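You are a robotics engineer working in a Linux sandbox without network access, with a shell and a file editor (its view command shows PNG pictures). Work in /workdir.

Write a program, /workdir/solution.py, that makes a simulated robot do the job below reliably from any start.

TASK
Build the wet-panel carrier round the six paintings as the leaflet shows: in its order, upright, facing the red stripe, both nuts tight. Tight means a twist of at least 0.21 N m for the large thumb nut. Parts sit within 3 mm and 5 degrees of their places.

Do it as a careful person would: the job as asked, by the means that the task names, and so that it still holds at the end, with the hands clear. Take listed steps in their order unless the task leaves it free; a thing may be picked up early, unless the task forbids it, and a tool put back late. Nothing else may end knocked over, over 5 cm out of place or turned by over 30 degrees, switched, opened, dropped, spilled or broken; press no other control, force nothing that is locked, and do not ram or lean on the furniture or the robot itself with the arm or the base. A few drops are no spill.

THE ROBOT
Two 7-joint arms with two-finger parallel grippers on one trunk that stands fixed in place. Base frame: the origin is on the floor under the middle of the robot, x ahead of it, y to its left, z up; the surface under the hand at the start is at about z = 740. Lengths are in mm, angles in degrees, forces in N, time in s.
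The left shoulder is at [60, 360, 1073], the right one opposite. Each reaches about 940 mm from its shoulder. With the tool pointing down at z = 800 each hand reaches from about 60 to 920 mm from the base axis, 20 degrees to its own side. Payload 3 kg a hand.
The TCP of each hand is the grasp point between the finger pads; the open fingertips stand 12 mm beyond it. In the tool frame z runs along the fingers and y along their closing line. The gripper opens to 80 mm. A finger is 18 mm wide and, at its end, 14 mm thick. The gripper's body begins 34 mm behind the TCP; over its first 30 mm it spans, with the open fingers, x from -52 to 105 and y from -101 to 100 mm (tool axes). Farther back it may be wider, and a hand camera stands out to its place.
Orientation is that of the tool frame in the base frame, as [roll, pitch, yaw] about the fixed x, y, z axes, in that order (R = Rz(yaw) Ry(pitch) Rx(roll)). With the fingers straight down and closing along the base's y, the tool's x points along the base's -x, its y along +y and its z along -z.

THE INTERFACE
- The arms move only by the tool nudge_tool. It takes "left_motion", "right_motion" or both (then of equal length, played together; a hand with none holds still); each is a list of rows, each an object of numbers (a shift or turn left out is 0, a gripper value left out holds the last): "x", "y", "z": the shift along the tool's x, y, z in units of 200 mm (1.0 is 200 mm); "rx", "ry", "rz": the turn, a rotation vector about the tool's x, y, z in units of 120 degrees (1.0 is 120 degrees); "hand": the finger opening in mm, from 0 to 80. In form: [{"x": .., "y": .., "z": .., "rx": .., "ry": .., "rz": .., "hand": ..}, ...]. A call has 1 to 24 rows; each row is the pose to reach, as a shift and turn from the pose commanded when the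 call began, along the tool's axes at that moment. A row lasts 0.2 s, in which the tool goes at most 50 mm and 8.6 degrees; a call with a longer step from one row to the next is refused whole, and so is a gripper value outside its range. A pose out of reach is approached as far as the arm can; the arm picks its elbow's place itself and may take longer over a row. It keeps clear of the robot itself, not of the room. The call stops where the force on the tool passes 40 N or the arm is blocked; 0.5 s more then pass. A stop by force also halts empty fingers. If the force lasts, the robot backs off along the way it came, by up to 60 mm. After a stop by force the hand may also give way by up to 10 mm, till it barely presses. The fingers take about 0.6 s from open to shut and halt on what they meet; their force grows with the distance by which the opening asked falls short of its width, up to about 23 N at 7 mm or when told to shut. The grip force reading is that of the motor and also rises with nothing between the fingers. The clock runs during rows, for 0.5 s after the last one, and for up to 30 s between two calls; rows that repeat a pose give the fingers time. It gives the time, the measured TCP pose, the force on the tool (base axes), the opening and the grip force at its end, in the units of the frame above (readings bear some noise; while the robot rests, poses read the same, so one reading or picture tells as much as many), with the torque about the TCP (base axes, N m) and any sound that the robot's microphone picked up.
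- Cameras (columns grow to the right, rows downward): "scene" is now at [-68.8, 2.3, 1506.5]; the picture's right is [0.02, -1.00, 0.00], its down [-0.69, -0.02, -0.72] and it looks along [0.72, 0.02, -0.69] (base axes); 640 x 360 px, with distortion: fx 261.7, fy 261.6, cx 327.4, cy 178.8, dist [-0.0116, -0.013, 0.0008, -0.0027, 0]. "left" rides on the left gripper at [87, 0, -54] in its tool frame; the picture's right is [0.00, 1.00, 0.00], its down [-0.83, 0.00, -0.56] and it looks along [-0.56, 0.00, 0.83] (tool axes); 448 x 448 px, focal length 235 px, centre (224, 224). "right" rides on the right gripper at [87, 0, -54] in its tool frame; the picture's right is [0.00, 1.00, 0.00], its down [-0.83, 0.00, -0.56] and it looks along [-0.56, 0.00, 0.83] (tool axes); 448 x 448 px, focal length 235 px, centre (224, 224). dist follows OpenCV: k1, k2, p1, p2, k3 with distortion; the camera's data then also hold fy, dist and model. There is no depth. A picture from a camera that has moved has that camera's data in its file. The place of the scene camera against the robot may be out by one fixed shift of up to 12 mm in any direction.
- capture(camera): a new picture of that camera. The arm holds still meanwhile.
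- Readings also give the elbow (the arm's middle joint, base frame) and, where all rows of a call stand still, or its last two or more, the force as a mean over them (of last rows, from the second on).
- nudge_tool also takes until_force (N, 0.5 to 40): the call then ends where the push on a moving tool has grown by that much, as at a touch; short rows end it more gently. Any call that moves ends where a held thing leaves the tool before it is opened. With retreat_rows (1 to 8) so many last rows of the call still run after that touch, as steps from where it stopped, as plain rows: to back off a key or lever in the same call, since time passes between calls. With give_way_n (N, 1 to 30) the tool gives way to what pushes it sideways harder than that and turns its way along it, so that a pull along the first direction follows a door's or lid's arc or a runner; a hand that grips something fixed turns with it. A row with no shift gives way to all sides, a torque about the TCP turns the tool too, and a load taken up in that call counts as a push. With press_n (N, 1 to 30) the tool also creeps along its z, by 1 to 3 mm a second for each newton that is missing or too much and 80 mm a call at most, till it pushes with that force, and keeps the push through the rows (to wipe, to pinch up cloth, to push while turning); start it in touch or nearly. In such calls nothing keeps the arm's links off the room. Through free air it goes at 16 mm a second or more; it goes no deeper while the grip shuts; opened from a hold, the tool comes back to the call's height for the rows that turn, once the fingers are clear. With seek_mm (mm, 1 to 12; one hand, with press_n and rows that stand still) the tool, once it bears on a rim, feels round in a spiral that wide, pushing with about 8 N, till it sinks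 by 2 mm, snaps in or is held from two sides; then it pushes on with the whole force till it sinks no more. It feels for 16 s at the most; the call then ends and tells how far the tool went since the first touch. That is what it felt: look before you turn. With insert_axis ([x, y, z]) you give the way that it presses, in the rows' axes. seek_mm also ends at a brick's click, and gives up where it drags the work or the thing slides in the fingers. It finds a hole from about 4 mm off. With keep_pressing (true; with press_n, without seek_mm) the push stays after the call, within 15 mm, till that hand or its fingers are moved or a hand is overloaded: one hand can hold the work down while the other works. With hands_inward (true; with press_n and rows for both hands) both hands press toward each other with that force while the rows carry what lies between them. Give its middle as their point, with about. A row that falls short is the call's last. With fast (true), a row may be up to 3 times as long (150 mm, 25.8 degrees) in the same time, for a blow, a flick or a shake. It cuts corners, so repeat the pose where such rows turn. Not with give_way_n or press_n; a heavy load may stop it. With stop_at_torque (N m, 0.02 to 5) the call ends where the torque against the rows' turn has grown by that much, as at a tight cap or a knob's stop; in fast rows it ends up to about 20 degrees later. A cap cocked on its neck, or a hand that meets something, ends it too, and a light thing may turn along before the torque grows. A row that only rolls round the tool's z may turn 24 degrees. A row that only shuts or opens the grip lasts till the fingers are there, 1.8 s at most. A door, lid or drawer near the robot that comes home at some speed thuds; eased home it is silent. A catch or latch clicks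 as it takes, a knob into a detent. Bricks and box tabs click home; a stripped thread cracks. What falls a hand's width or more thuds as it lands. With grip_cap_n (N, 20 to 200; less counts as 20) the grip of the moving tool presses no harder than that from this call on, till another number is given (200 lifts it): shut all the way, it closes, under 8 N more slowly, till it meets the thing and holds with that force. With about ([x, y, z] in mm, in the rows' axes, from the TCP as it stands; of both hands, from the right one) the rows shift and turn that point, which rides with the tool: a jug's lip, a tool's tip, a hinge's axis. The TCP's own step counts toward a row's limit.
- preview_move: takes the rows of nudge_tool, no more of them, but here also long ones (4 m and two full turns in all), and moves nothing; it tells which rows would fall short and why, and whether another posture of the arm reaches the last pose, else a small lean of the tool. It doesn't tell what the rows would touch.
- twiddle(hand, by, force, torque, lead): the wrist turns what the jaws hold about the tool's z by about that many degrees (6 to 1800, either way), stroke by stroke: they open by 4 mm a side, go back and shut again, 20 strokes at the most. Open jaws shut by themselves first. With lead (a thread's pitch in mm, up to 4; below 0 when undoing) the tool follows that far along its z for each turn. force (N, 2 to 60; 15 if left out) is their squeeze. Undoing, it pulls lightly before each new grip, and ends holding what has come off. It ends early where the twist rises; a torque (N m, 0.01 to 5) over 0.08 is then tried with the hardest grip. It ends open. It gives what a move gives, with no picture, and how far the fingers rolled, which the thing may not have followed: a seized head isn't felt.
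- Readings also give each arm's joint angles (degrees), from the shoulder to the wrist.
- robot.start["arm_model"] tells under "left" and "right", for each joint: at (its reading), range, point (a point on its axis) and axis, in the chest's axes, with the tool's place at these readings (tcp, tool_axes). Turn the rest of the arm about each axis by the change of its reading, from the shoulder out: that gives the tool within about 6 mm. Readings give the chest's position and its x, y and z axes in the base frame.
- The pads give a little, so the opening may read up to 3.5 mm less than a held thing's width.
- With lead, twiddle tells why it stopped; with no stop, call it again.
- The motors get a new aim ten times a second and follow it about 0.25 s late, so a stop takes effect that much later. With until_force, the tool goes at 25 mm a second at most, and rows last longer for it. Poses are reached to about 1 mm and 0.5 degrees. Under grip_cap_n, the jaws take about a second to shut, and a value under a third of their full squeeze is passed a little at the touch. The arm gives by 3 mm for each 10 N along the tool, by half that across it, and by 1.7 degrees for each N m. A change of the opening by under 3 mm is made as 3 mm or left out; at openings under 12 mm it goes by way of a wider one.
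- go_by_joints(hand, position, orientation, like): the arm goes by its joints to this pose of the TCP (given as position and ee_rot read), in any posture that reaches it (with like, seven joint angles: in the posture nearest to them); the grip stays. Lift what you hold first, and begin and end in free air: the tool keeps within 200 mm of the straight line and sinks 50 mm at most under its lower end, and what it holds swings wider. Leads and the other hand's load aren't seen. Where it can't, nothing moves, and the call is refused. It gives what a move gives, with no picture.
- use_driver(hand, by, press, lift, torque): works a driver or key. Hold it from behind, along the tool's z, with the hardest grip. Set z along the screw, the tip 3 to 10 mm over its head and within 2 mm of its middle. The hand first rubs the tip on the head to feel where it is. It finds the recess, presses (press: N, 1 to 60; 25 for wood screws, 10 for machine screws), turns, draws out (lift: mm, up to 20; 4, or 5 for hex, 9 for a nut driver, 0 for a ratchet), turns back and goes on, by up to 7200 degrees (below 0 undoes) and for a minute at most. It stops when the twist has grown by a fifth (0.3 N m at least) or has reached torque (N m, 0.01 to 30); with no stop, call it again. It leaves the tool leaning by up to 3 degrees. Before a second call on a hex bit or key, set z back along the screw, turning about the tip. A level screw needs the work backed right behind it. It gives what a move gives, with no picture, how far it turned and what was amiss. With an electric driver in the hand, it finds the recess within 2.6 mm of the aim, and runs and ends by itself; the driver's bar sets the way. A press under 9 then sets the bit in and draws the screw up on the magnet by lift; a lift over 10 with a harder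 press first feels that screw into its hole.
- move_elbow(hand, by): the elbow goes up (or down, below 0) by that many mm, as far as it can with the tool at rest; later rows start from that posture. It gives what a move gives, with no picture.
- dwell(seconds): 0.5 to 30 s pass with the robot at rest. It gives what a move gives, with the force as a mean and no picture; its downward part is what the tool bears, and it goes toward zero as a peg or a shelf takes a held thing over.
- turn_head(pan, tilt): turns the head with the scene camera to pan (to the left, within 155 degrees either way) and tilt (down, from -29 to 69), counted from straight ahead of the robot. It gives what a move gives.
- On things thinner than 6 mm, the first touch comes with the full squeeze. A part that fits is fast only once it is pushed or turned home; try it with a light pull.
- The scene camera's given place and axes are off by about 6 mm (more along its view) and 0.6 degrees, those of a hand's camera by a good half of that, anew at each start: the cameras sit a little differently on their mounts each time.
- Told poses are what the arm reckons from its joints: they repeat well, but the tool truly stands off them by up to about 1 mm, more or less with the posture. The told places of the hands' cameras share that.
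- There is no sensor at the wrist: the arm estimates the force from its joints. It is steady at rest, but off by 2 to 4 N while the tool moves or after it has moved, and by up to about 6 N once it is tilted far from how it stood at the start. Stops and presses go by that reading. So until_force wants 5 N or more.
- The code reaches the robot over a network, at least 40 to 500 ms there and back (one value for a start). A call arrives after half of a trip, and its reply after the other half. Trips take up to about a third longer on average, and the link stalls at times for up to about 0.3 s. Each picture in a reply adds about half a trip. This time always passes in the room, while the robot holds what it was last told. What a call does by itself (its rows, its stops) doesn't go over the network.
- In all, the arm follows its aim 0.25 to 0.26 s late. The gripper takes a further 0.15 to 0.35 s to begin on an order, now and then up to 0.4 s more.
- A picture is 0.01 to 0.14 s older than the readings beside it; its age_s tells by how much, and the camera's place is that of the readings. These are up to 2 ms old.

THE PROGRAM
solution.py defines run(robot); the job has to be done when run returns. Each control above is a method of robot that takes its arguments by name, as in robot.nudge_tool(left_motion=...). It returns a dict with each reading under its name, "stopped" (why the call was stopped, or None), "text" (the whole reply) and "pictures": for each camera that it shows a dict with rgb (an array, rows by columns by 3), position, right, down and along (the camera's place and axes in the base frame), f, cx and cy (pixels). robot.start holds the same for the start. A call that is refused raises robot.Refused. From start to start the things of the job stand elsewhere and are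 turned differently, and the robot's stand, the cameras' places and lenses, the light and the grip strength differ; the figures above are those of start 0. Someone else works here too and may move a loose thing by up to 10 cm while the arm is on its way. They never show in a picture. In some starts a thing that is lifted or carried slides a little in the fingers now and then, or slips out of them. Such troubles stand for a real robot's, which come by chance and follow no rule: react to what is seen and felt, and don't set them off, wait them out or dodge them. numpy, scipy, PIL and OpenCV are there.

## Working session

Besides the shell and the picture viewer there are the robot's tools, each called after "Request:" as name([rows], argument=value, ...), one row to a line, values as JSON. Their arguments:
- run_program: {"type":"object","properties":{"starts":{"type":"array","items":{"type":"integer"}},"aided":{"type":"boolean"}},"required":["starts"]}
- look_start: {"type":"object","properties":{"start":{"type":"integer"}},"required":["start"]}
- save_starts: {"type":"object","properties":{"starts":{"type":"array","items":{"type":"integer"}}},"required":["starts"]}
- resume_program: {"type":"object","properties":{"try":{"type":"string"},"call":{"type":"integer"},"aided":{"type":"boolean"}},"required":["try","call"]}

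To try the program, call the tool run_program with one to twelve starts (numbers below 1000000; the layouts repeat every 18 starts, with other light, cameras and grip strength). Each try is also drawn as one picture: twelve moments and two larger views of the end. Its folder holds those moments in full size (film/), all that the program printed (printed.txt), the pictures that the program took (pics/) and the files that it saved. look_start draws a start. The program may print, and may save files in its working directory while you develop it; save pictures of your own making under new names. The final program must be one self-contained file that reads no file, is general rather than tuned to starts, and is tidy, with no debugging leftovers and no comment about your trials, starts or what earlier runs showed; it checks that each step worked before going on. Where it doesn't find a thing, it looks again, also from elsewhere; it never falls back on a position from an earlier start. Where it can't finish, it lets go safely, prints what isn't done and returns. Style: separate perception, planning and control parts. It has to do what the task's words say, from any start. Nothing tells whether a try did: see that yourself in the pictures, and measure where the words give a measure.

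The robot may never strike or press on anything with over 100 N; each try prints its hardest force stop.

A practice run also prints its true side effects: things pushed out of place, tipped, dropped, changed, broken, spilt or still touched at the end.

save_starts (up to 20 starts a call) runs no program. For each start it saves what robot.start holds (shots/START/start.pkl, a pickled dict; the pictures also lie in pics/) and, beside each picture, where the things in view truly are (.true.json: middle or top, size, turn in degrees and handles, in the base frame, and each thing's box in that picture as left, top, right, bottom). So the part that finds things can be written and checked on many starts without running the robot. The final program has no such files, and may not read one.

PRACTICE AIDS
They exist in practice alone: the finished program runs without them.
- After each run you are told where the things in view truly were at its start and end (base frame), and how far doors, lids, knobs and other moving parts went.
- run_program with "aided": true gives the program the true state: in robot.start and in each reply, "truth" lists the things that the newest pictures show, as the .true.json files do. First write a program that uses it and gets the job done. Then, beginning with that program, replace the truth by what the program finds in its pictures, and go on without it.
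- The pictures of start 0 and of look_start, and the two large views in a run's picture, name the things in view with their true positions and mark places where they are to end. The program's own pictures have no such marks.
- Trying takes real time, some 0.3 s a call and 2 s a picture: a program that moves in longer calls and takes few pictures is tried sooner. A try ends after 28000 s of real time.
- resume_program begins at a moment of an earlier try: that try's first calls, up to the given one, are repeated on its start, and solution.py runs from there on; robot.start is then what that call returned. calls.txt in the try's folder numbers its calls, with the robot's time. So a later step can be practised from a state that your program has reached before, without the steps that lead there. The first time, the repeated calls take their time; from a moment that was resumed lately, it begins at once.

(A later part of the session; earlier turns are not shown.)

```bash
cd /workdir; cat src/b_vision.py; cat dev/y.py; cat dev/cont.py; cat dev/mk.sh
```

```text
# =====================================================================================
# Perception: fitting poses to edges
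# =====================================================================================

class Camera(Posed):
    """What has been learnt about how a camera sits on its mount, as a pose in its told frame."""

    def __init__(self, name):
        self.name, self.pose = name, np.eye(4)


class View(Posed):
    """One picture, with the state of both hands at its time."""

    def __init__(self, camera, picture, tools, gaps):
        self.camera, self.tools, self.gaps = camera, dict(tools), dict(gaps)
        self.focal = np.array([picture["f"], picture.get("fy", picture["f"])], float)
        self.centre = np.array([picture["cx"], picture["cy"]], float) - 0.5
        rgb = np.asarray(picture["rgb"])
        if "dist" in picture:
            matrix = np.array([[self.focal[0], 0, self.centre[0]], [0, self.focal[1], self.centre[1]], [0, 0, 1]])
            rgb = cv2.undistort(rgb, matrix, np.asarray(picture["dist"], float))
        self.rgb = rgb.astype(np.float32)
        self.size = np.array(rgb.shape[1::-1])
        self.told = camera_pose(picture)
        self.pose = np.eye(4)
        self.free = np.ones(rgb.shape[:2], bool)
        if camera.name in HANDS:
            self.tools[camera.name] = self.told @ inverse(CAMERA_MOUNT)
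            self._mask_fingers()

    @property
    def eye(self):
        """The camera's pose: as told, with the mount's correction and this picture's own."""
        return self.told @ self.camera.pose @ self.pose

    def project(self, points, eye=None):
        local = apply(inverse(self.eye if eye is None else eye), points)
        depth = np.maximum(local[..., 2], 1.0)
        return local[..., :2] / depth[..., None] * self.focal + self.centre, depth

    def shows(self, pixels, margin=3):
        inside = ((pixels >= margin) & (pixels < self.size - 1 - margin)).all(-1)
        index = np.where(inside[..., None], np.round(pixels), 0).astype(int)
        return inside & self.free[index[..., 1], index[..., 0]]

    def sample(self, pixels, image=None):
        flat = np.asarray(pixels, np.float32).reshape(len(pixels), -1, 2)
        values = cv2.remap(self.rgb if image is None else image, flat[..., 0], flat[..., 1], cv2.INTER_LINEAR,
                           borderMode=cv2.BORDER_REPLICATE)
        return values.reshape(pixels.shape[:-1] + values.shape[2:])

    def _mask_fingers(self):
        mask = np.zeros(self.free.shape, np.uint8)
        for box in finger_boxes(self.gaps[self.camera.name]):
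            pixels, _ = self.project(box_corners(box), CAMERA_MOUNT @ self.camera.pose)
            cv2.fillConvexPoly(mask, cv2.convexHull(np.round(pixels).astype(np.int32)), 1)
        mask[-40:] = 1
        self.free = cv2.dilate(mask, np.ones((7, 7), np.uint8)) == 0


def camera_pose(picture):
    pose = np.eye(4)
    pose[:3, :3] = Rotation.from_matrix(np.column_stack([picture[k] for k in ("right", "down", "along")])).as_matrix()
    pose[:3, 3] = picture["position"]
    return pose


def box_corners(box):
    return np.array(list(itertools.product(*box.T)))


def hidden(points, view, parts):
    """Which of the points lie behind a part or behind the other hand."""
    solids = [(part.world(view.tools), part.shape.boxes) for part in parts]
    solids += [(view.tools[hand], np.concatenate([finger_boxes(view.gaps[hand]), PALM_BOXES]))
               for hand in HANDS if hand != view.camera.name]
    blocked = np.zeros(len(points), bool)
    for pose, boxes in solids:
        back = inverse(pose)
        start = apply(back, points)
        ray = apply(back, view.eye[:3, 3]) - start
        ray[np.abs(ray) < 1e-6] = 1e-6
        hull = np.array([[boxes[:, 0].min(0), boxes[:, 1].max(0)]])
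        near = np.flatnonzero(crosses(start, ray, hull) & ~blocked)
        blocked[near] = crosses(start[near], ray[near], boxes + [[0.15], [-0.15]])
    return blocked


def crosses(start, ray, boxes):
    ends = (boxes[None] - start[:, None, None]) / ray[:, None, None]
    enter, leave = ends.min(2).max(2), ends.max(2).min(2)
    return ((enter < leave) & (leave > 0) & (enter < 1)).any(1)


class Edges:
    """The pieces of edge that a view should show, and the contrast found across each of them."""

    STEP = 0.5

    def __init__(self, view, parts, scene, reach):
        self.view, self.parts = view, parts
        eye = view.eye[:3, 3]
        columns = []
        for index, part in enumerate(parts):
            pose, pieces = part.world(view.tools), part.shape.pieces
            middle, along = apply(pose, pieces[:, :3]), pieces[:, 3:6] @ pose[:3, :3].T
            middle += pieces[:, 10:] * unit(np.cross(along, eye - middle) + 1e-9)
            columns.append(np.c_[middle, along * pieces[:, 6:7], pieces[:, 7:10] @ pose[:3, :3].T,
                                 apply(inverse(pose), middle), np.full(len(pieces), index)])
        table = np.vstack(columns)
        pixel, depth = view.project(table[:, :3])
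        span = view.project(table[:, :3] + table[:, 3:6] / 2)[0] - view.project(table[:, :3] - table[:, 3:6] / 2)[0]
        length = np.linalg.norm(span, axis=1)
        keep = np.flatnonzero((depth > 25) & (length > 1.5) & view.shows(pixel - span * 0.4) & view.shows(pixel + span * 0.4))
        for shift in (-0.3, 0.3):
            keep = keep[~hidden(table[keep, :3] + shift * table[keep, 3:6], view, scene)]
        table, self.pixel, span, length = table[keep], pixel[keep], span[keep], length[keep]
        self.local, self.owner = table[:, 9:12], table[:, 12].astype(int)
        self.normal = span[:, ::-1] * [1, -1] / length[:, None]
        self.offsets = np.arange(-reach, reach + 0.1, self.STEP)
        self.weight = np.minimum(length / 8, 1.0)
        self.contrast = np.zeros((len(keep), len(self.offsets)))
        if len(keep):
            self.weight *= np.where(self._crowded(), 0.15, 1.0)
            darker = ((view.project(table[:, :3] + table[:, 6:9])[0] - self.pixel) * self.normal).sum(1)
            self.contrast = self._contrast(span, np.sign(np.round(darker, 2)))

    def _crowded(self):
        """Pieces that run so close beside another that the two blur into one."""
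        first, second = cKDTree(self.pixel).query_pairs(9.0, output_type="ndarray").T
        across = np.abs(((self.pixel[first] - self.pixel[second]) * self.normal[first]).sum(1))
        close = (np.abs((self.normal[first] * self.normal[second]).sum(1)) > 0.95) & (across < 2.6) & (across > 0.15)
        crowded = np.zeros(len(self.pixel), bool)
        crowded[first[close]] = crowded[second[close]] = True
        return crowded

    def _contrast(self, span, darker):
        offsets = np.arange(self.offsets[0] - 2.5, self.offsets[-1] + 2.6, self.STEP)
        grid = (self.pixel[:, None, None] + offsets[None, :, None, None] * self.normal[:, None, None]
                + np.linspace(-0.38, 0.38, 7)[None, None, :, None] * span[:, None, None])
        profile = self.view.sample(grid).mean(2)
        slope = gaussian_filter1d(profile, 0.6 / self.STEP, axis=1, order=1)[:, 5:-5] / self.STEP
        light, warm, green = np.moveaxis(slope @ OPPONENT, -1, 0)
        contrast = np.sqrt(light ** 2 + warm ** 2 + green ** 2)
        contrast *= np.where(light * darker[:, None] > 0, 0.2, 1.0)
        return contrast * np.sqrt(150 / (profile.mean((1, 2))[:, None] + 25))

    def misfit(self):
        """Where the pieces are now expected, as offsets from where they were looked for, and in the room."""
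        points = np.zeros_like(self.local)
        for index, part in enumerate(self.parts):
            mine = self.owner == index
            points[mine] = apply(part.world(self.view.tools), self.local[mine])
        return ((self.view.project(points)[0] - self.pixel) * self.normal).sum(1), points

    def jacobian(self, points, item):
        """Change of those offsets with a twist of a part, a camera's mount or a view."""
        view, eye = self.view, self.view.eye
        local = apply(inverse(eye), points)
        scaled = self.normal * view.focal / local[:, 2:]
        gradient = np.c_[scaled, -(scaled * local[:, :2]).sum(1) / local[:, 2]] @ eye[:3, :3].T
        if isinstance(item, Part):
            pose = view.tools[item.parent] @ pads(item.pose) if item.held else item.world(view.tools)
            gradient *= np.array([part.rides_on(item) for part in self.parts])[self.owner][:, None]
        else:
            pose = eye
            gradient *= -float(item is view or item is view.camera)
        return np.c_[gradient @ pose[:3, :3], np.radians(np.cross(points - pose[:3, 3], gradient)) @ pose[:3, :3]]

    def nearest(self, expected, tolerance):
        """Offset and sureness of the edge in the picture that best answers each piece."""
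        contrast = self.contrast
        peak = (contrast[:, 1:-1] >= contrast[:, :-2]) & (contrast[:, 1:-1] > contrast[:, 2:])
        closeness = np.exp(-0.5 * ((self.offsets[1:-1] - expected[:, None]) / tolerance) ** 2)
        best = np.argmax(peak * np.sqrt(contrast[:, 1:-1]) * sureness(contrast[:, 1:-1]) * closeness, axis=1) + 1
        rows = np.arange(len(best))
        before, at, after = (contrast[rows, best + k] for k in (-1, 0, 1))
        fine = np.clip(0.5 * (after - before) / np.maximum(2 * at - before - after, 1e-6), -0.5, 0.5)
        return self.offsets[best] + fine * self.STEP, sureness(at) * peak[rows, best - 1]


OPPONENT = np.array([[0.33, 0.8, 0.6], [0.34, 0.0, -1.2], [0.33, -0.8, 0.6]], np.float32)


def sureness(contrast):
    return contrast ** 2 / (contrast ** 2 + 25.0)


def moving_parts(scene, items):
    return [part for part in scene if any(part.rides_on(item) for item in items)]


def search(views, scene, part, spans, steps):
    """Moves the part to the best pose on a grid of twists in its own frame."""
    axes = [np.arange(-round(span / step), round(span / step) + 1) * step if span else [0.0]
            for span, step in zip(spans, steps)]
    twists = np.array(list(itertools.product(*axes)), np.float32)
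    total = np.zeros(len(twists))
    for view in views:
        probe = Edges(view, moving_parts(scene, [part]), scene, 1)
        if not len(probe.pixel):
            continue
        rates = np.abs(probe.jacobian(probe.misfit()[1], part))
        edges = Edges(view, probe.parts, scene, int(np.clip(np.percentile(rates @ spans, 90) + 2, 4, 45)))
        rates = edges.jacobian(edges.misfit()[1], part).astype(np.float32) / edges.STEP
        blur = max(np.median(np.abs(rates) @ (np.array(steps) * (np.array(spans) > 0))) * 0.25, 0.7)
        answer = gaussian_filter1d(sureness(edges.contrast / 1.5), blur, axis=1)
        answer = (answer - answer.mean(1, keepdims=True)) * edges.weight[:, None]
        answer[:, [0, -1]] = 0
        last = answer.shape[1] - 1
        for piece, rate in zip(answer, rates):
            total += piece[np.clip(twists @ rate + (last / 2 + 0.5), 0, last).astype(int)]
    part.shift(twists[np.argmax(total - 1e-6 * np.abs(twists).sum(1))].astype(float))


def refine(views, scene, freedoms, steady=(), tolerances=(2.0, 1.0, 0.7)):
    """Fits poses to the edges. freedoms gives, for each part, camera or view, how far its six values may be off.

    Parts in steady are taken as known and help to place the cameras.
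    Returns the standard error left in each of those values.
    """
    items = list(freedoms)
    parts = moving_parts(scene, [item for item in items if isinstance(item, Part)] + list(steady))
    starts = [item.pose for item in items]
    spread = np.concatenate([freedoms[item] for item in items]).astype(float)
    loose = spread > 0
    prior = 1 / spread[loose] ** 2
    for tolerance in tolerances:
        all_edges = [Edges(view, parts, scene, int(2.5 * tolerance + 2)) for view in views]
        for _ in range(3):
            matrix = np.diag(prior)
            vector = -prior * np.concatenate([item.shift_since(start) for start, item in zip(starts, items)])[loose]
            for edges in all_edges:
                if not len(edges.pixel):
                    continue
                expected, points = edges.misfit()
                found, sure = edges.nearest(expected, tolerance * 1.5)
                error = found - expected
                weight = edges.weight * sure / (1 + (error / (0.7 * tolerance)) ** 2) ** 2 / 0.5 ** 2
                rates = np.hstack([edges.jacobian(points, item) for item in items])[:, loose]
                matrix += rates.T @ (rates * weight[:, None])
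                vector += rates.T @ (weight * error)
            step = np.zeros(len(spread))
            step[loose] = np.linalg.solve(matrix, vector)
            for item, twist in zip(items, step.reshape(-1, 6)):
                item.shift(twist)
    errors = np.zeros(len(spread))
    errors[loose] = np.sqrt(np.diag(np.linalg.inv(matrix)))
    return dict(zip(items, errors.reshape(-1, 6)))


def support(views, scene, *parts):
    """The share of the parts' edges that the views bear out, and how many pieces of edge they should show."""
    agreed = expected = 0.0
    for view in views:
        edges = Edges(view, parts, scene, 3)
        if len(edges.pixel):
            found, sure = edges.nearest(np.zeros(len(edges.pixel)), 1.0)
            agreed += (edges.weight * np.minimum(1.4 * sure, 1) * np.exp(-0.5 * (found / 0.8) ** 2)).sum()
            expected += edges.weight.sum()
    return agreed / max(expected, 1.0), expected


def evidence(views, scene, *parts):
    """How many more of the parts' pieces of edge the views bear out than belie."""
    share, amount = support(views, scene, *parts)
    return (2 * share - 1) * amount


def search_along(views, scene, part):
    """Fits a long part that may also have been moved along its length."""
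    start, answers = part.pose, []
    for shift in range(-108, 109, 12):
        part.pose = start @ frame(x=shift)
        search(views, scene, part, (7, 5, 0, 0, 0, 3), (0.7, 1, 1, 1, 1, 0.6))
        refine(views, scene, {part: (2, 2, 0, 0, 0, 2)}, tolerances=(1.5, 1.0))
        answers.append((evidence(views, scene, part) - 4 * (shift != 0), part.pose))
    part.pose = max(answers, key=lambda answer: answer[0])[1]
# ---- notes for the whole job
job_run = run
HELDS = []
def true_of(part, tools=None):
    T = SHOTS[-1][2].get('truth') if SHOTS else None
    if not T: return ''
    W = part.world(tools); lo, hi = part.shape.bounds; c = apply(W, (lo + hi) / 2)
    word = {'nut': 'nut', 'rack': 'slotted', 'stand': 'mortised'}.get(part.kind, part.kind)
    C = [t for t in T if word in t['name']]
    if not C: return 'T none'
    t = min(C, key=lambda t: np.linalg.norm(np.array(t['centre']) - c))
    return 'T d%s yaw %.1f tilt %s' % (np.round(np.array(t['centre']) - c, 1), wrap(t['yaw'] - yaw_of(W), 180), t['tilt'])
def note(tag, *a):
    r = lambda x, n=2: np.round(x, n)
    if tag == 'survey':
        log('N survey', a[0], ' '.join('%s %s' % (d[0], r(max([x[0] for x in d[1]], default=0))) if d[0] not in ('colours', 'details', 'follow', 'site') else str([r(x) if not isinstance(x, str) else x for x in d[1:]]) if d[0] in ('details', 'follow') else '' for d in DEBUG)); DEBUG.clear()
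        log('N   ', [(p.name, *r([*p.pose[:2, 3], yaw_of(p.pose)], 0).astype(int).tolist()) for p in a[1].parts if p.parent is None], [to_twist(c.pose) for c in a[1].arms.cameras.values()])
    elif tag == 'sight':
        p, before, V, b = a; log('N sight', p.name, 'base', r(p.base.shift_since(before[0])[[0, 1, 5]], 1), 'own', r(p.shift_since(before[1]), 1) if p is not p.base else '', r(support(V, b.parts, p)), true_of(p))
    elif tag == 'loose':
        if a[1] < .45: log('N loose', a[0].name, r(a[1]))
    elif tag == 'held':
        p, g, ans, b = a; k = int(np.argmax([x[0] for x in ans])); keep = p.pose; p.pose = ans[k][2]
        HELDS.append((len(SHOTS) - 1, p.kind, g, [(q.kind, q.pose, b.parts.index(q.parent) if isinstance(q.parent, Part) else q.parent, q.name) for q in b.parts], {n: c.pose for n, c in b.arms.cameras.items()})); pickle.dump(HELDS, open('helds.pkl', 'wb'))
        log('N held' if k or ans[0][0] < .5 else 'N hold', p.name, 'k', k, r([ans[0][0], ans[k][0]]), r(to_twist(p.pose @ inverse(g))[[0, 2, 4]], 1), true_of(p, b.arms.tools)); p.pose = keep
    elif tag == 'over':
        p, base, before, V, b = a; log('N over', p.name, r(p.shift_since(before[0]), 1), r(support(V, b.parts, p)[0]), 'base', r(base.shift_since(before[1])[[0, 1, 5]], 1), true_of(p, b.arms.tools))
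    elif tag == 'floor':
        f, pose, sh = a; d = f.shift_since(pose)[[0, 1, 5]]
        if sh < .55 or np.abs(d).max() > 1.5: log('N floor', r(d, 1), r(sh), true_of(f))
    elif tag == 'seat':
        log('N seat', a[0].name, [(float(r(s)), r(to_twist(inverse(a[1]) @ P)[[2, 4]], 1).tolist()) for s, P in a[2]])
    elif tag == 'confirm':
        log('N confirm', a[0].name, r(a[1], 1), true_of(a[0]))
    elif tag == 'plan':
        log('N plan', None if a[0] is None else [(c.part.name, r([*(c.goal - c.part.pose)[:2, 3], wrap(yaw_of(c.goal) - yaw_of(c.part.pose))], 0).astype(int).tolist()) for c in a[0]]); DEBUG.clear()
    elif tag == 'choice':
        c, j = a; log('N == choice', c.part.name, c.hand, r(c.cost, 1), c.grip and (c.grip.end, c.grip.cost), 'call', j.arms.robot.n); dump(j.arms, j.parts, 'c%d' % j.arms.robot.n); pickle.dump(j.bench.area, open('area.pkl', 'wb'))
    elif tag == 'level':
        log('N level', a[0].name, r(a[1], 1))
    elif tag == 'nutfit':
        n, V, b = a; log('N nutfit', r(n.pose[2, 3], 1), r(support(V, b.parts, n)), true_of(n))
    elif tag == 'stroke':
        log('N stroke', a[0], a[1][2])
    elif tag == 'trouble':
        import traceback; log('N !!!! trouble', a[0], [f.name for f in traceback.extract_tb(a[0].__traceback__)][1:])
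    else: log('N', tag, *[x.name if isinstance(x, Part) else r(x, 1) if isinstance(x, (float, np.ndarray)) else x for x in a])
def run(robot):
    try: job_run(Spy(robot))
    finally: save_shots()
# continue the job from a dumped state: STATE is set by the file that follows
def resumed(robot, path, area=None):
    job = Job(robot); job.bench.parts = load(job.arms, path); job.prepared = True
    import os
    f = os.path.dirname(path) + '/area.pkl'
    job.bench.area = pickle.load(open(f, 'rb')) if os.path.exists(f) else np.array(area, float)
    for rack in of_kind(job.parts, 'rack'): job.homes[rack] = rack.pose
    return job
def run(robot): run_test(robot)
#!/bin/bash
cd /workdir; cat src/[a-z]_*.py dev/x.py "$@" > solution.py; python -m py_compile solution.py
```

```bash
cd /workdir; cat dev/h.py; cat dev/t73.py; cat dev/final.py; ls runs | tail -60
```

```text
"""offline helpers"""
import pickle, glob, os, sys
import numpy as np
_src = ''.join(open(f).read() for f in sorted(glob.glob('/workdir/src/[a-z]_*.py')))
def note(*a): pass
exec(compile(_src, 'all', 'exec'), globals())
from PIL import Image, ImageDraw
np.set_printoptions(precision=2, suppress=True, linewidth=200)

def tool_from(rd, h):
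    T = frame(*rd[h + '_position'], *rd[h + '_ee_rot'][::-1]); return T

def load_shots(run, cams=None):
    cams = cams or {n: Camera(n) for n in ('left', 'right', 'scene')}
    S = pickle.load(open(f'{run}/shots.pkl', 'rb')); V = []
    for tag, cam, rep in S:
        rd = rep.get('readings')
        tools = {h: tool_from(rd, h) if rd else frame(0, 0, 3000) for h in HANDS}
        gaps = {h: rd[h + '_finger_gap'] if rd else 80 for h in HANDS}
        v = View(cams[cam], rep['pictures'][cam], tools, gaps); v.tag = tag; v.truth = rep.get('truth'); V.append(v)
    return V, cams

def scene_from_truth(T):
    kinds = {'carrier floor': 'floor', 'grooved end wall': 'wall', 'plywood guard': 'guard', 'landscape painting': 'painting', 'clamping bar': 'bar', 'carrying handle': 'handle', 'large thumb nut': 'nut'}
    out = []; seen = set()
    for t in T:
        key = (t['name'], tuple(t['centre']))
        if t['name'] not in kinds or key in seen: continue
        seen.add(key); k = kinds[t['name']]
        z = t['foot_top_z'][0] + (TENON if k == 'wall' else 0)
        p = Part(k, frame(t['centre'][0], t['centre'][1], z, t['yaw'])); out.append(p)
        if k == 'wall': out.append(Part('stand', frame(t['centre'][0], t['centre'][1], TABLE, t['yaw'])))
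        if k == 'guard': out.append(Part('rack', p.pose @ frame(0, -SLOT_Y[0], -SLOT_FLOOR)))
    return out

def overlay(view, scene, parts=None, scale=2, crop=None, found=True):
    im = np.clip(view.rgb, 0, 255).astype(np.uint8).copy()
    edge = cv2.Canny((view.free * 255).astype(np.uint8), 50, 100) > 0
    im[edge] = (255, 0, 255)
    im = cv2.resize(im, None, fx=scale, fy=scale, interpolation=cv2.INTER_CUBIC)
    parts = scene if parts is None else parts
    if parts:
        e = Edges(view, parts, scene, 3)
        if len(e.pixel):
            f, s = e.nearest(np.zeros(len(e.pixel)), 1.0)
            for p, n, ff, ss, w in zip(e.pixel, e.normal, f, s, e.weight):
                t = np.array([n[1], -n[0]]) * 2.0
                ok = ss > 0.4 and abs(ff) < 0.9
                col = (0, 255, 0) if ok else (255, 0, 0) if ss > 0.4 else (0, 0, 255)
                if w <= 0.151: col = (0, 255, 255)
                a, b = ((p - t + .5) * scale - .5) * 16, ((p + t + .5) * scale - .5) * 16
                cv2.line(im, tuple(a.astype(int).tolist()), tuple(b.astype(int).tolist()), col, 1, cv2.LINE_AA, 4)
    if view.camera.name != 'scene': im = im[::-1, ::-1]
    if crop: im = im[crop[1] * scale:crop[3] * scale, crop[0] * scale:crop[2] * scale]
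    return np.ascontiguousarray(im)

def mosaic(ims, out, cols=2, labels=None):
    h = max(i.shape[0] for i in ims); w = max(i.shape[1] for i in ims)
    M = np.zeros((h * ((len(ims) + cols - 1) // cols), w * cols, 3), np.uint8)
    for j, i in enumerate(ims):
        i = np.ascontiguousarray(i)
        if labels: cv2.putText(i, str(labels[j]), (4, 14), cv2.FONT_HERSHEY_SIMPLEX, 0.5, (255, 255, 0), 1, cv2.LINE_AA)
        M[h * (j // cols):h * (j // cols) + i.shape[0], w * (j % cols):w * (j % cols) + i.shape[1]] = i
    Image.fromarray(M).save(out)

def desc(T):
    e = Rotation.from_matrix(T[:3, :3]).as_euler('xyz', degrees=True)
    return '(%.1f %.1f %.1f | yaw %.2f p %.2f r %.2f)' % (*T[:3, 3], e[2], e[1], e[0])

def edge_report(views, scene, part, select, axis, tol=2.5, label=''):
    """least-squares offset (mm) along a local axis of the pieces chosen by select(local points, normals)"""
    A = []; B = []
    for v in views:
        e = Edges(v, [part], scene, 8)
        if not len(e.pixel): continue
        f, s = e.nearest(np.zeros(len(e.pixel)), tol)
        J = e.jacobian(e.misfit()[1], part)[:, :3]
        ax = axis(e.local) if callable(axis) else np.array(axis, float)
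        j = (J * ax).sum(1)
        m = select(e.local) & (s > 0.5) & (e.weight > 0.16) & (abs(j) > 0.5 * np.linalg.norm(J, axis=1))
        A += list(j[m]); B += list(f[m])
    A = np.array(A); B = np.array(B)
    if len(A): print('%-22s n=%3d median %.2f  iqr %.2f' % (label, len(A), np.median(B / A), np.subtract(*np.percentile(B / A, [75, 25]))))
    else: print(label, 'none')

def truth_scene(start):
    from truth import things
    return scene_from_truth(things(start % 18))

def load_state(path, cams):
    d = pickle.load(open(path, 'rb')); sc = [Part(k, p, par, n) for k, p, par, n in d['parts']]
    for p in sc:
        if isinstance(p.parent, int): p.parent = sc[p.parent]
    for k, p in d['cams'].items(): cams[k].pose = p
    return sc

def plan_view(scene, extra=(), k=0.33, title=''):
    """top view; x up, y left"""
    im = np.full((int(800 * k), int(1400 * k), 3), 255, np.uint8)
    px = lambda P: np.c_[(740 - P[:, 1]) * k, (1080 - P[:, 0]) * k]
    col = dict(floor=(200, 120, 0), wall=(150, 80, 0), guard=(200, 160, 60), painting=(0, 0, 255), bar=(0, 160, 0), handle=(0, 0, 0), nut=(255, 0, 0), stand=(160, 160, 160), rack=(160, 160, 160), leaflet=(200, 0, 200))
    def draw(pose, boxes, c):
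        for b in boxes: cv2.polylines(im, [cv2.convexHull((px(apply(pose, box_corners(b))) * 8).astype(np.int32))], True, c, 1, cv2.LINE_AA, 3)
    for h in HANDS: cv2.circle(im, tuple(px(shoulder(h)[None])[0].astype(int).tolist()), int(800 * k), (200, 220, 255), 1)
    for p in scene:
        draw(p.world(), p.shape.hull, col[p.kind])
        if p.kind == 'floor': draw(p.world(), [np.array([(-60, -80, 0), (60, -76, 1.)])], (255, 0, 0))
    for pose, boxes, c in extra: draw(pose, boxes, c)
    cv2.putText(im, title, (4, 14), cv2.FONT_HERSHEY_SIMPLEX, 0.45, (0, 0, 0), 1, cv2.LINE_AA)
    im[-1] = im[:, -1] = 128
    return im

def survey_run(i): return f'/workdir/runs/{33 if i < 9 else 34:03d}_start{i}'

def calibrated(i):
    V,cams=load_shots(survey_run(i))
    for n,p in pickle.load(open(f'/workdir/tmp/cal{i}.pkl','rb')).items(): cams[n].pose=p
    return V,cams,truth_scene(i)

def scene(i):
    """true layout with parents and names"""
    sc=truth_scene(i)
    for p,n in zip([p for p in sc if p.kind=='painting'],('purple','blue','green','yellow','orange','red')): p.name=n+' painting'
    for p in sc:
        for kinds,base in ((('wall',),'stand'),(('guard','painting'),'rack')):
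            if p.kind in kinds: p.attach(min([b for b in sc if b.kind==base],key=lambda b:np.linalg.norm(b.pose[:3,3]-p.pose[:3,3])))
    sc.append(Part('leaflet',frame(990,117,TABLE,-86) if i==11 else pickle.load(open(f'/workdir/tmp/leaf{i}.pkl','rb'))))
    return sc
from t66 import *
if __name__=='__main__':
  for s in sys.argv[1:]:
    run='/workdir/runs/053_start'+s
    V,cams=load_shots(run); sc=load_state(run+'/end.pkl',cams); D=pickle.load(open(run+'/dend.pkl','rb')); T=truths(V,sc,D); V=V[-12:]
    for i in D:
        if sc[i].kind in SMALL: sc[i].pose=frame(*T[i]['centre'][:2],TABLE,T[i]['yaw'])
    for i in D:
        p=sc[i]; t=T[i]
        if p.kind in SMALL: continue
        t0=time.time(); m=middle_of(p)[:2]; G=guesses(V,sc,p,(m-230,m+230)); C=[]
        for g in G: p.parent,p.pose=g[1:]; C.append(middle_of(p))
        p.parent,p.pose=G[0][1:]; d=np.linalg.norm(np.array(C)-t['centre'],axis=1)
        second=max([g.score for g,c in zip(G,C) if np.linalg.norm(c-C[0])>6])
        k=np.flatnonzero(d<4)
        print(s,p.kind,'OK ' if d[0]<4 else 'BAD','d%.0f'%d[0],'true t%d z%d'%(t['tilt'],t['centre'][2]),'tilt %.0f'%tilt_of(p.world()),p.parent and p.parent.kind,'sh %.2f'%support(best_views(V,C[0]),sc,p)[0],'g %.0f 2nd %.0f'%(G[0].score,second),'' if d[0]<4 else ('rank %d g %.0f'%(k[0],G[k[0]].score) if len(k) else 'absent'),'%.0fs'%(time.time()-t0),flush=True)
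    idx={p:i for i,p in enumerate(sc)}
    pickle.dump(dict(parts=[(p.kind,p.pose,idx.get(p.parent),p.name) for p in sc],cams={k:c.pose for k,c in cams.items()}),open(run+'/found.pkl','wb'))
"""builds the clean solution.py from src"""
import glob, re, ast, collections, py_compile
text = ''.join(open(f).read() for f in sorted(glob.glob('/workdir/src/[a-z]_*.py')))
text = '\n'.join(l for l in text.split('\n') if not l.rstrip().endswith('#dbg'))
text = re.sub(r'\n{4,}', '\n\n\n', text).rstrip() + '\n'
assert 'note(' not in text and 'DEBUG' not in text
open('/workdir/solution.py', 'w').write(text); py_compile.compile('/workdir/solution.py', doraise=True)
tree = ast.parse(text); used = collections.Counter(); defined = []
for n in ast.walk(tree):
    if isinstance(n, ast.Name) and isinstance(n.ctx, ast.Load): used[n.id] += 1
    if isinstance(n, ast.Attribute) and isinstance(n.ctx, ast.Load): used[n.attr] += 1
    if isinstance(n, (ast.FunctionDef, ast.ClassDef)): defined.append(n.name)
    if isinstance(n, ast.alias): defined.append((n.asname or n.name))
    if isinstance(n, ast.Name) and isinstance(n.ctx, ast.Store): defined.append(n.id)
    if isinstance(n, ast.Attribute) and isinstance(n.ctx, ast.Store): defined.append(n.attr)
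    if isinstance(n, ast.arg): defined.append(n.arg)
print('unused:', sorted({d for d in defined if not used[d] and not d.startswith('_')}))
import builtins
print('undefined:', sorted({n.id for n in ast.walk(tree) if isinstance(n, ast.Name) and n.id not in defined and not hasattr(builtins, n.id)}))
print(text.count('\n'), 'lines; longest', max(map(len, text.split('\n'))))
045_start113
045_start114
045_start115
045_start116
045_start118
045_start119
045_start120
046_start110
046_start111
046_start113
046_start114
046_start115
046_start116
046_start117
046_start121
046_start122
046_start123
046_start124
046_start125
047_start117
048_start110
048_start111
048_start113
048_start114
048_start115
048_start116
048_start117
048_start121
048_start122
048_start123
048_start124
048_start125
049_start121
050_start121
051_start121
052_start121
053_start126
053_start127
053_start128
053_start129
053_start130
053_start131
053_start132
053_start133
053_start134
053_start135
053_start136
053_start137
054_start138
054_start139
054_start140
054_start141
054_start142
054_start143
054_start144
054_start145
054_start146
054_start147
054_start148
054_start149
```

```bash
cd /workdir; cat dev/x.py; grep -l press_n dev/e*.py; ls dev | tr '\n' ' '; ls runs/054_start149 runs/054_start149/film runs/053_start129; cat dev/t77.py dev/t66.py
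```

```text
# ---- development harness (never part of the final file)
import pickle, time
np.set_printoptions(precision=2, suppress=True, linewidth=200)
SHOTS = []
def log(*a):
    open('log.txt', 'a').write(' '.join(map(str, a)) + '\n')
def desc(T):
    e = Rotation.from_matrix(T[:3, :3]).as_euler('xyz', degrees=True)
    return '(%.2f %.2f %.2f | yaw %.2f p %.2f r %.2f)' % (*T[:3, 3], e[2], e[1], e[0])
class Spy:
    def __init__(s, robot): s.r = robot; s.start = robot.start; 'arm_model' in s.start or s.start.update(arm_model=pickle.load(open('/workdir/shots/3/start.pkl', 'rb'))['arm_model']); s.Refused = robot.Refused; s.n = 0; s.last = robot.start
    def __getattr__(s, name):
        f = getattr(s.r, name)
        def call(**kw):
            s.n += 1
            try: rep = f(**kw)
            except s.Refused as e: log('  #%d REFUSED' % s.n, name, e); raise
            if name == 'capture':
                rep['readings'] = {k: v for k, v in s.last.items() if k not in ('pictures', 'truth', 'text', 'arm_model')}
                SHOTS.append((str(s.n), kw['camera'], rep)); log('  #%d capture %s shot %d' % (s.n, kw['camera'], len(SHOTS) - 1))
            elif name != 'preview_move':
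                s.last = rep
                if name != 'dwell':
                    h = kw.get('hand') or ('left' if 'left_motion' in kw else 'right')
                    log('  #%d %s %s' % (s.n, name[:5], h[0]), len(kw.get(h + '_motion', [])), {k: (np.round(v) if k == 'like' else v) for k, v in kw.items() if 'motion' not in k and k not in ('hand', 'position', 'orientation')} or '', rep[h + '_position'], rep[h + '_ee_rot'], 'F', rep[h + '_contact_force'], 'M', rep[h + '_moment'], 'gap', rep[h + '_finger_gap'], 'q', np.round(rep[h + '_joint angles']).astype(int), 't', rep['t'], rep['stopped'] or '')
                    extra = [l for l in rep['text'].split('\n') if not l.startswith(('t:', 'left_', 'right_', 'chest', 'head', 'left j', 'right j', 'truth', 'stops so far'))]
                    if extra: log('     ', ' | '.join(extra)[:500])
            return rep
        return call
def save_shots(): pickle.dump(SHOTS, open('shots.pkl', 'wb'))
def truth_scene(start):
    import sys; sys.path.insert(0, '/workdir/dev')
    from truth import things
    T = things(start % 18)
    kinds = {'carrier floor': 'floor', 'grooved end wall': 'wall', 'plywood guard': 'guard', 'landscape painting': 'painting', 'clamping bar': 'bar', 'carrying handle': 'handle', 'large thumb nut': 'nut'}
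    out = []
    for t in T:
        if t['name'] not in kinds: continue
        k = kinds[t['name']]
        z = t['foot_top_z'][0] + (TENON if k == 'wall' else 0)
        p = Part(k, frame(t['centre'][0], t['centre'][1], z, t['yaw'])); out.append(p)
        if k == 'wall': out.append(Part('stand', frame(t['centre'][0], t['centre'][1], TABLE, t['yaw'])))
        if k == 'guard': out.append(Part('rack', p.pose @ frame(0, -SLOT_Y[0], -SLOT_FLOOR)))
    return out
def survey(a, start):
    sc = truth_scene(start); V = []
    for h in HANDS: a.move(h, raised(a.tools[h], 1080 - a.tools[h][2, 3]), PARK[h])
    for h in HANDS:
        s = SIDE[h]
        for x, y, z, yaw, pitch in ((480, 520, 1100, -10, -10), (600, 330, 1080, -70, -10), (620, 130, 1100, -30, -20), (600, 130, 1080, 60, -10)):
            a.move(h, tool_pose(x, y * s + 50, z, yaw * s, pitch)); V.append(a.picture(h))
        a.move(h, PARK[h])
    fr = {p: (3, 3, 0, 0, 0, 2) for p in sc}; fr.update({a.cameras[h]: (3, 3, 3, .4, .4, .4) for h in HANDS})
    refine(V, sc, fr, tolerances=(4, 3, 2, 1))
    fr.update({v: VIEW_SLACK for v in V}); refine(V, sc, fr, tolerances=(1, .7))
    for h in HANDS: log(h, to_twist(a.cameras[h].pose))
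    return sc
def dump(a, sc, name):
    idx = {p: i for i, p in enumerate(sc)}
    pickle.dump(dict(parts=[(p.kind, p.pose, idx.get(p.parent, p.parent) if p.parent is not None else None, p.name) for p in sc], cams={k: c.pose for k, c in a.cameras.items()}), open(name + '.pkl', 'wb'))
    log('=== dump', name, 'at call', a.robot.n)
def load(a, path):
    d = pickle.load(open(path, 'rb')); sc = [Part(k, p, par, n) for k, p, par, n in d['parts']]
    for p in sc:
        if isinstance(p.parent, int): p.parent = sc[p.parent]
    for k, p in d['cams'].items(): a.cameras[k].pose = p
    return sc
def run_test(robot):
    try: test(Spy(robot))
    finally: save_shots()
def kind(sc, k, key=lambda p: -p.pose[1, 3]): return sorted([p for p in sc if p.kind == k], key=key)
dev/e51.py
dev/e53.py
__pycache__ cont.py e1.py e10.py e11.py e12.py e13.py e14.py e15.py e16.py e17.py e18.py e19.py e2.py e3.py e4.py e5.py e50.py e51.py e52.py e53.py e6.py e60.py e7.py e8.py e9.py ed.py final.py h.py hd.py lg.sh lib0.py mk.sh n.sh nofasten.py ov.py par.sh r.sh sh.py sheet.py show.py t1.py t10.py t11.py t12.py t13.py t14.py t15.py t16.py t17.py t18.py t19.py t2.py t20.py t21.py t22.py t23.py t24.py t25.py t26.py t27.py t28.py t29.py t3.py t30.py t4.py t40.py t41.py t42.py t43.py t44.py t45.py t5.py t50.py t51.py t52.py t6.py t60.py t61.py t62.py t63.py t64.py t65.py t66.py t7.py t70.py t71.py t72.py t73.py t74.py t75.py t76.py t77.py t8.py t9.py truth.py two.sh x.py y.py runs/053_start129:
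area.pkl
c104.pkl
c121.pkl
c68.pkl
c88.pkl
calls.txt
d104.pkl
d121.pkl
d68.pkl
d88.pkl
dend.pkl
end.pkl
film
film.png
found.pkl
helds.pkl
log.txt
pics
printed.txt
shots.pkl
solution.py

runs/054_start149:
area.pkl
c81.pkl
c98.pkl
calls.txt
film
film.png
helds.pkl
log.txt
pics
printed.txt
shots.pkl
solution.py

runs/054_start149/film:
00_0s.png
01_23s.png
02_45s.png
03_62s.png
04_114s.png
05_142s.png
06_179s.png
07_221s.png
08_294s.png
09_347s.png
10_499s.png
11_608s.png
from t65 import *
L=LK['left']
for edge in (300,400,500):
   for y in (500,300,100,-100):
    row=[]
    for yaw in (-70,-45,-20,20,45,70):
        out=[]
        for roll in (90,-90):
            pose=frame(edge-25,y,742,yaw)@frame(pitch=90)@frame(yaw=roll)
            m=max([m for q5 in (-110,110) for q,e,m in [solve(L,pose,np.array([0,10,0,120,q5,70,-45]))] if e<1],default=-1)
            lw=L.leeway('left',pose); cam='in' if pose[0,0]>0 else 'out'
            if cam=='out' or abs(yaw)<30: out.append('%s/%s'%('-' if m<0 else '%d'%m,'-' if lw<0 else '%d'%lw))
        row.append('%d:%s'%(yaw,','.join(out)))
    print(edge,y,' | '.join(row))
from h import *
import time
def truths(V,sc,D):
    T={(t['name'],tuple(t['centre'])):t for v in V[-12:] for t in v.truth}.values(); out={}
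    for i in D:
        p=sc[i]; others=[apply(q.world(),np.mean(q.shape.bounds,0)) for q in sc if q.kind==p.kind and q is not p]
        C=[t for t in T if p.kind in t['name']]
        for o in others: C.remove(min(C,key=lambda t:np.linalg.norm(o-t['centre']))) if len(C)>1 else 0
        out[i]=C[0]
    return out
if __name__=='__main__':
  for s in sys.argv[1:]:
    run='/workdir/runs/053_start'+s
    V,cams=load_shots(run); sc=load_state(run+'/end.pkl',cams); D=pickle.load(open(run+'/dend.pkl','rb')); T=truths(V,sc,D); V=V[-12:]
    for i in D:
        if sc[i].kind in SMALL: sc[i].pose=frame(*T[i]['centre'][:2],TABLE,T[i]['yaw'])
    for i in D:
        p=sc[i]; t=T[i]
        if p.kind in SMALL: continue
        t0=time.time(); DEBUG.clear(); share=find_fallen(V,sc,p); c=apply(p.world(),np.mean(p.shape.bounds,0)); A=DEBUG[-1][1]
        best=max(a[0] for a in A); par,pose=p.parent,p.pose; second=0
        for e,p.parent,p.pose in A:
            if np.linalg.norm(apply(p.world(),np.mean(p.shape.bounds,0))-c)>5: second=max(second,e)
        p.parent,p.pose=par,pose
        d=np.linalg.norm(c-t['centre'])
        print(s,p.kind,'OK ' if d<3 else 'BAD','d%.0f'%d,'true t%d z%d'%(t['tilt'],t['centre'][2]),'tilt %.0f'%tilt_of(p.world()),p.parent and p.parent.kind,'share %.2f ev %.0f 2nd %.0f n%d %.0fs'%(share,best,second,len(A),time.time()-t0),flush=True)
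    idx={p:i for i,p in enumerate(sc)}
    pickle.dump(dict(parts=[(p.kind,p.pose,idx.get(p.parent),p.name) for p in sc],cams={k:c.pose for k,c in cams.items()}),open(run+'/found.pkl','wb'))
```

```bash
cd /workdir; cat dev/e53.py; cat dev/t65.py | head -20; cat dev/ed.py; cat dev/e60.py
```

```text
def run(robot): run_test(robot)
def tr(a):
    a.picture('right'); T = [t for t in SHOTS[-1][2]['truth'] if 'painting' in t['name'] and np.hypot(*(np.array(t['centre']) - a.tools['right'][:3, 3])[:2]) < 110 and t['tilt'] > 0]
    log('N truth', [(t['centre'], t['yaw'], t['tilt']) for t in T]); return T[0] if T else None
def test(robot):
    job = resumed(robot, '/workdir/runs/048_start121/c328.pkl'); a, b = job.arms, job.bench; h = 'right'
    g = [p for p in job.parts if p.name.startswith('green')][0]; rack = g.parent
    g.parent = None; g.pose = frame(743, -163, 742, -100, 0, -90) @ frame(z=-50)
    c = np.array([743., -163])
    for shift, turn, mode in (((10, -150), 0, 'pos'), ((-20, -150), 0, 'press'), ((-40, -100), 10, 'pos')):
        a.move(h, raised(a.aims[h], 15), tool_pose(*c, 766, 171), gap=60)
        a.press_down(h, 14, 6.0, 1.5)
        start = a.aims[h]
        end = frame(*shift) @ start @ frame(yaw=-turn)
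        if mode == 'pos': a.follow(h, [raised(start, -2), raised(end, -2)], step=10.0)
        else: a.follow(h, [start] * 2 + [end], step=10.0, press_n=12.0)
        a.move(h, raised(a.aims[h], 15)); t = tr(a); c = np.array(t['centre'][:2])
from h import *
S=pickle.load(open('/workdir/shots/3/start.pkl','rb'))
chest=np.eye(4); chest[:3,:3],chest[:3,3]=np.transpose(S['chest axes']),S['chest position']
LK={h:Linkage(S['arm_model'][h],chest) for h in HANDS}
def solve(L,pose,q):
    q=q.astype(float).copy(); mid=L.limits.mean(1); half=(L.limits[:,1]-L.limits[:,0])/2
    for it in range(40):
        now,J=L.forward(q); miss=np.r_[pose[:3,3]-now[:3,3],to_twist(pose@inverse(now))[3:]]
        W=np.r_[1,1,1,4,4,4]; J=J*W[:,None]; miss=miss*W
        u=(q-mid)/half; w=(0.02+3*u**6)
        d=np.linalg.solve(J.T@J+np.diag(w*0.3+.01),J.T@miss-(0.3*w*(q-mid)*.3 if it<30 else 0))
        q=np.clip(q+d*min(1,25/np.abs(d).max()),*L.limits.T)
    now,_=L.forward(q); e=np.linalg.norm(to_twist(inverse(now)@pose))
    return q,e,np.min(np.r_[q-L.limits[:,0],L.limits[:,1]-q])
if __name__=='__main__':
  L=LK['left']
  for edge in (300,400,500):
   for y in (400,100,-200):
    row=[]
    for yaw in (-70,-45,-20,20,45,70):
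def sub(path, old, new, count=1):
    path = '/workdir/src/' + path
    s = open(path).read()
    assert s.count(old) == count, (path, old, s.count(old))
    open(path, 'w').write(s.replace(old, new))
def between(path, start, end, new):
    path = '/workdir/src/' + path
    s = open(path).read(); a = s.index(start); b = s.index(end, a) if end else len(s)
    open(path, 'w').write(s[:a] + new + s[b:])
# practice only: let parts fall on purpose, to see how they come to lie
def test(robot):
    job = Job(robot); a, b = job.arms, job.bench
    for hand in HANDS: a.move(hand, raised(a.tools[hand], max(1080 - a.tools[hand][2, 3], 0)), PARK[hand])
    b.survey(); pickle.dump(b.area, open('area.pkl', 'wb'))
    rng = np.random.default_rng(int(abs(b.floor.pose[0, 3] * 1000)))
    racks = of_kind(job.parts, 'rack'); rng.shuffle(racks)
    pick = lambda L: L[rng.integers(len(L))]
    # the guard of the first rack goes out of the way as it would in the job
    victims = [pick(of_kind(job.parts, 'wall')), [p for p in job.parts if p.parent is racks[0] and p.kind == 'guard'][0],
               pick([p for p in job.parts if p.parent is racks[1] and p.kind == 'painting']), of_kind(job.parts, 'handle')[0], pick(of_kind(job.parts, 'bar', 'nut'))]
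    rng.shuffle(victims); dropped = []
    for p in victims:
        c = choose(job.parts, p, [p.world()])
        if c.hand is None: log('N skip', p.name); continue
        try:
            job.take(c); h = c.hand
            off = p.world(a.tools)[:3, 0 if p.kind == 'wall' else 1] * rng.choice([-1, 1]) * rng.uniform(3, 7)
            a.move(h, raised(a.aims[h], rng.uniform(90, 150))); a.move(h, frame(*off) @ a.aims[h])
            a.grip(h, a.gaps[h] + 8); a.rest(1.0)
        except Trouble as e:
            log('N trouble', e); job.withdraw(); continue
        p.parent, p.pose = job.origin; dropped.append(job.parts.index(p))
        log('N dropped', p.name, 'call', robot.n, p.world()[:3, 3]); dump(a, job.parts, 'c%d' % robot.n); pickle.dump(dropped, open('d%d.pkl' % robot.n, 'wb'))
        a.move(h, raised(a.aims[h], 30))
    b.tour(b.TOURS[0]); dump(a, job.parts, 'end'); pickle.dump(dropped, open('dend.pkl', 'wb'))
```

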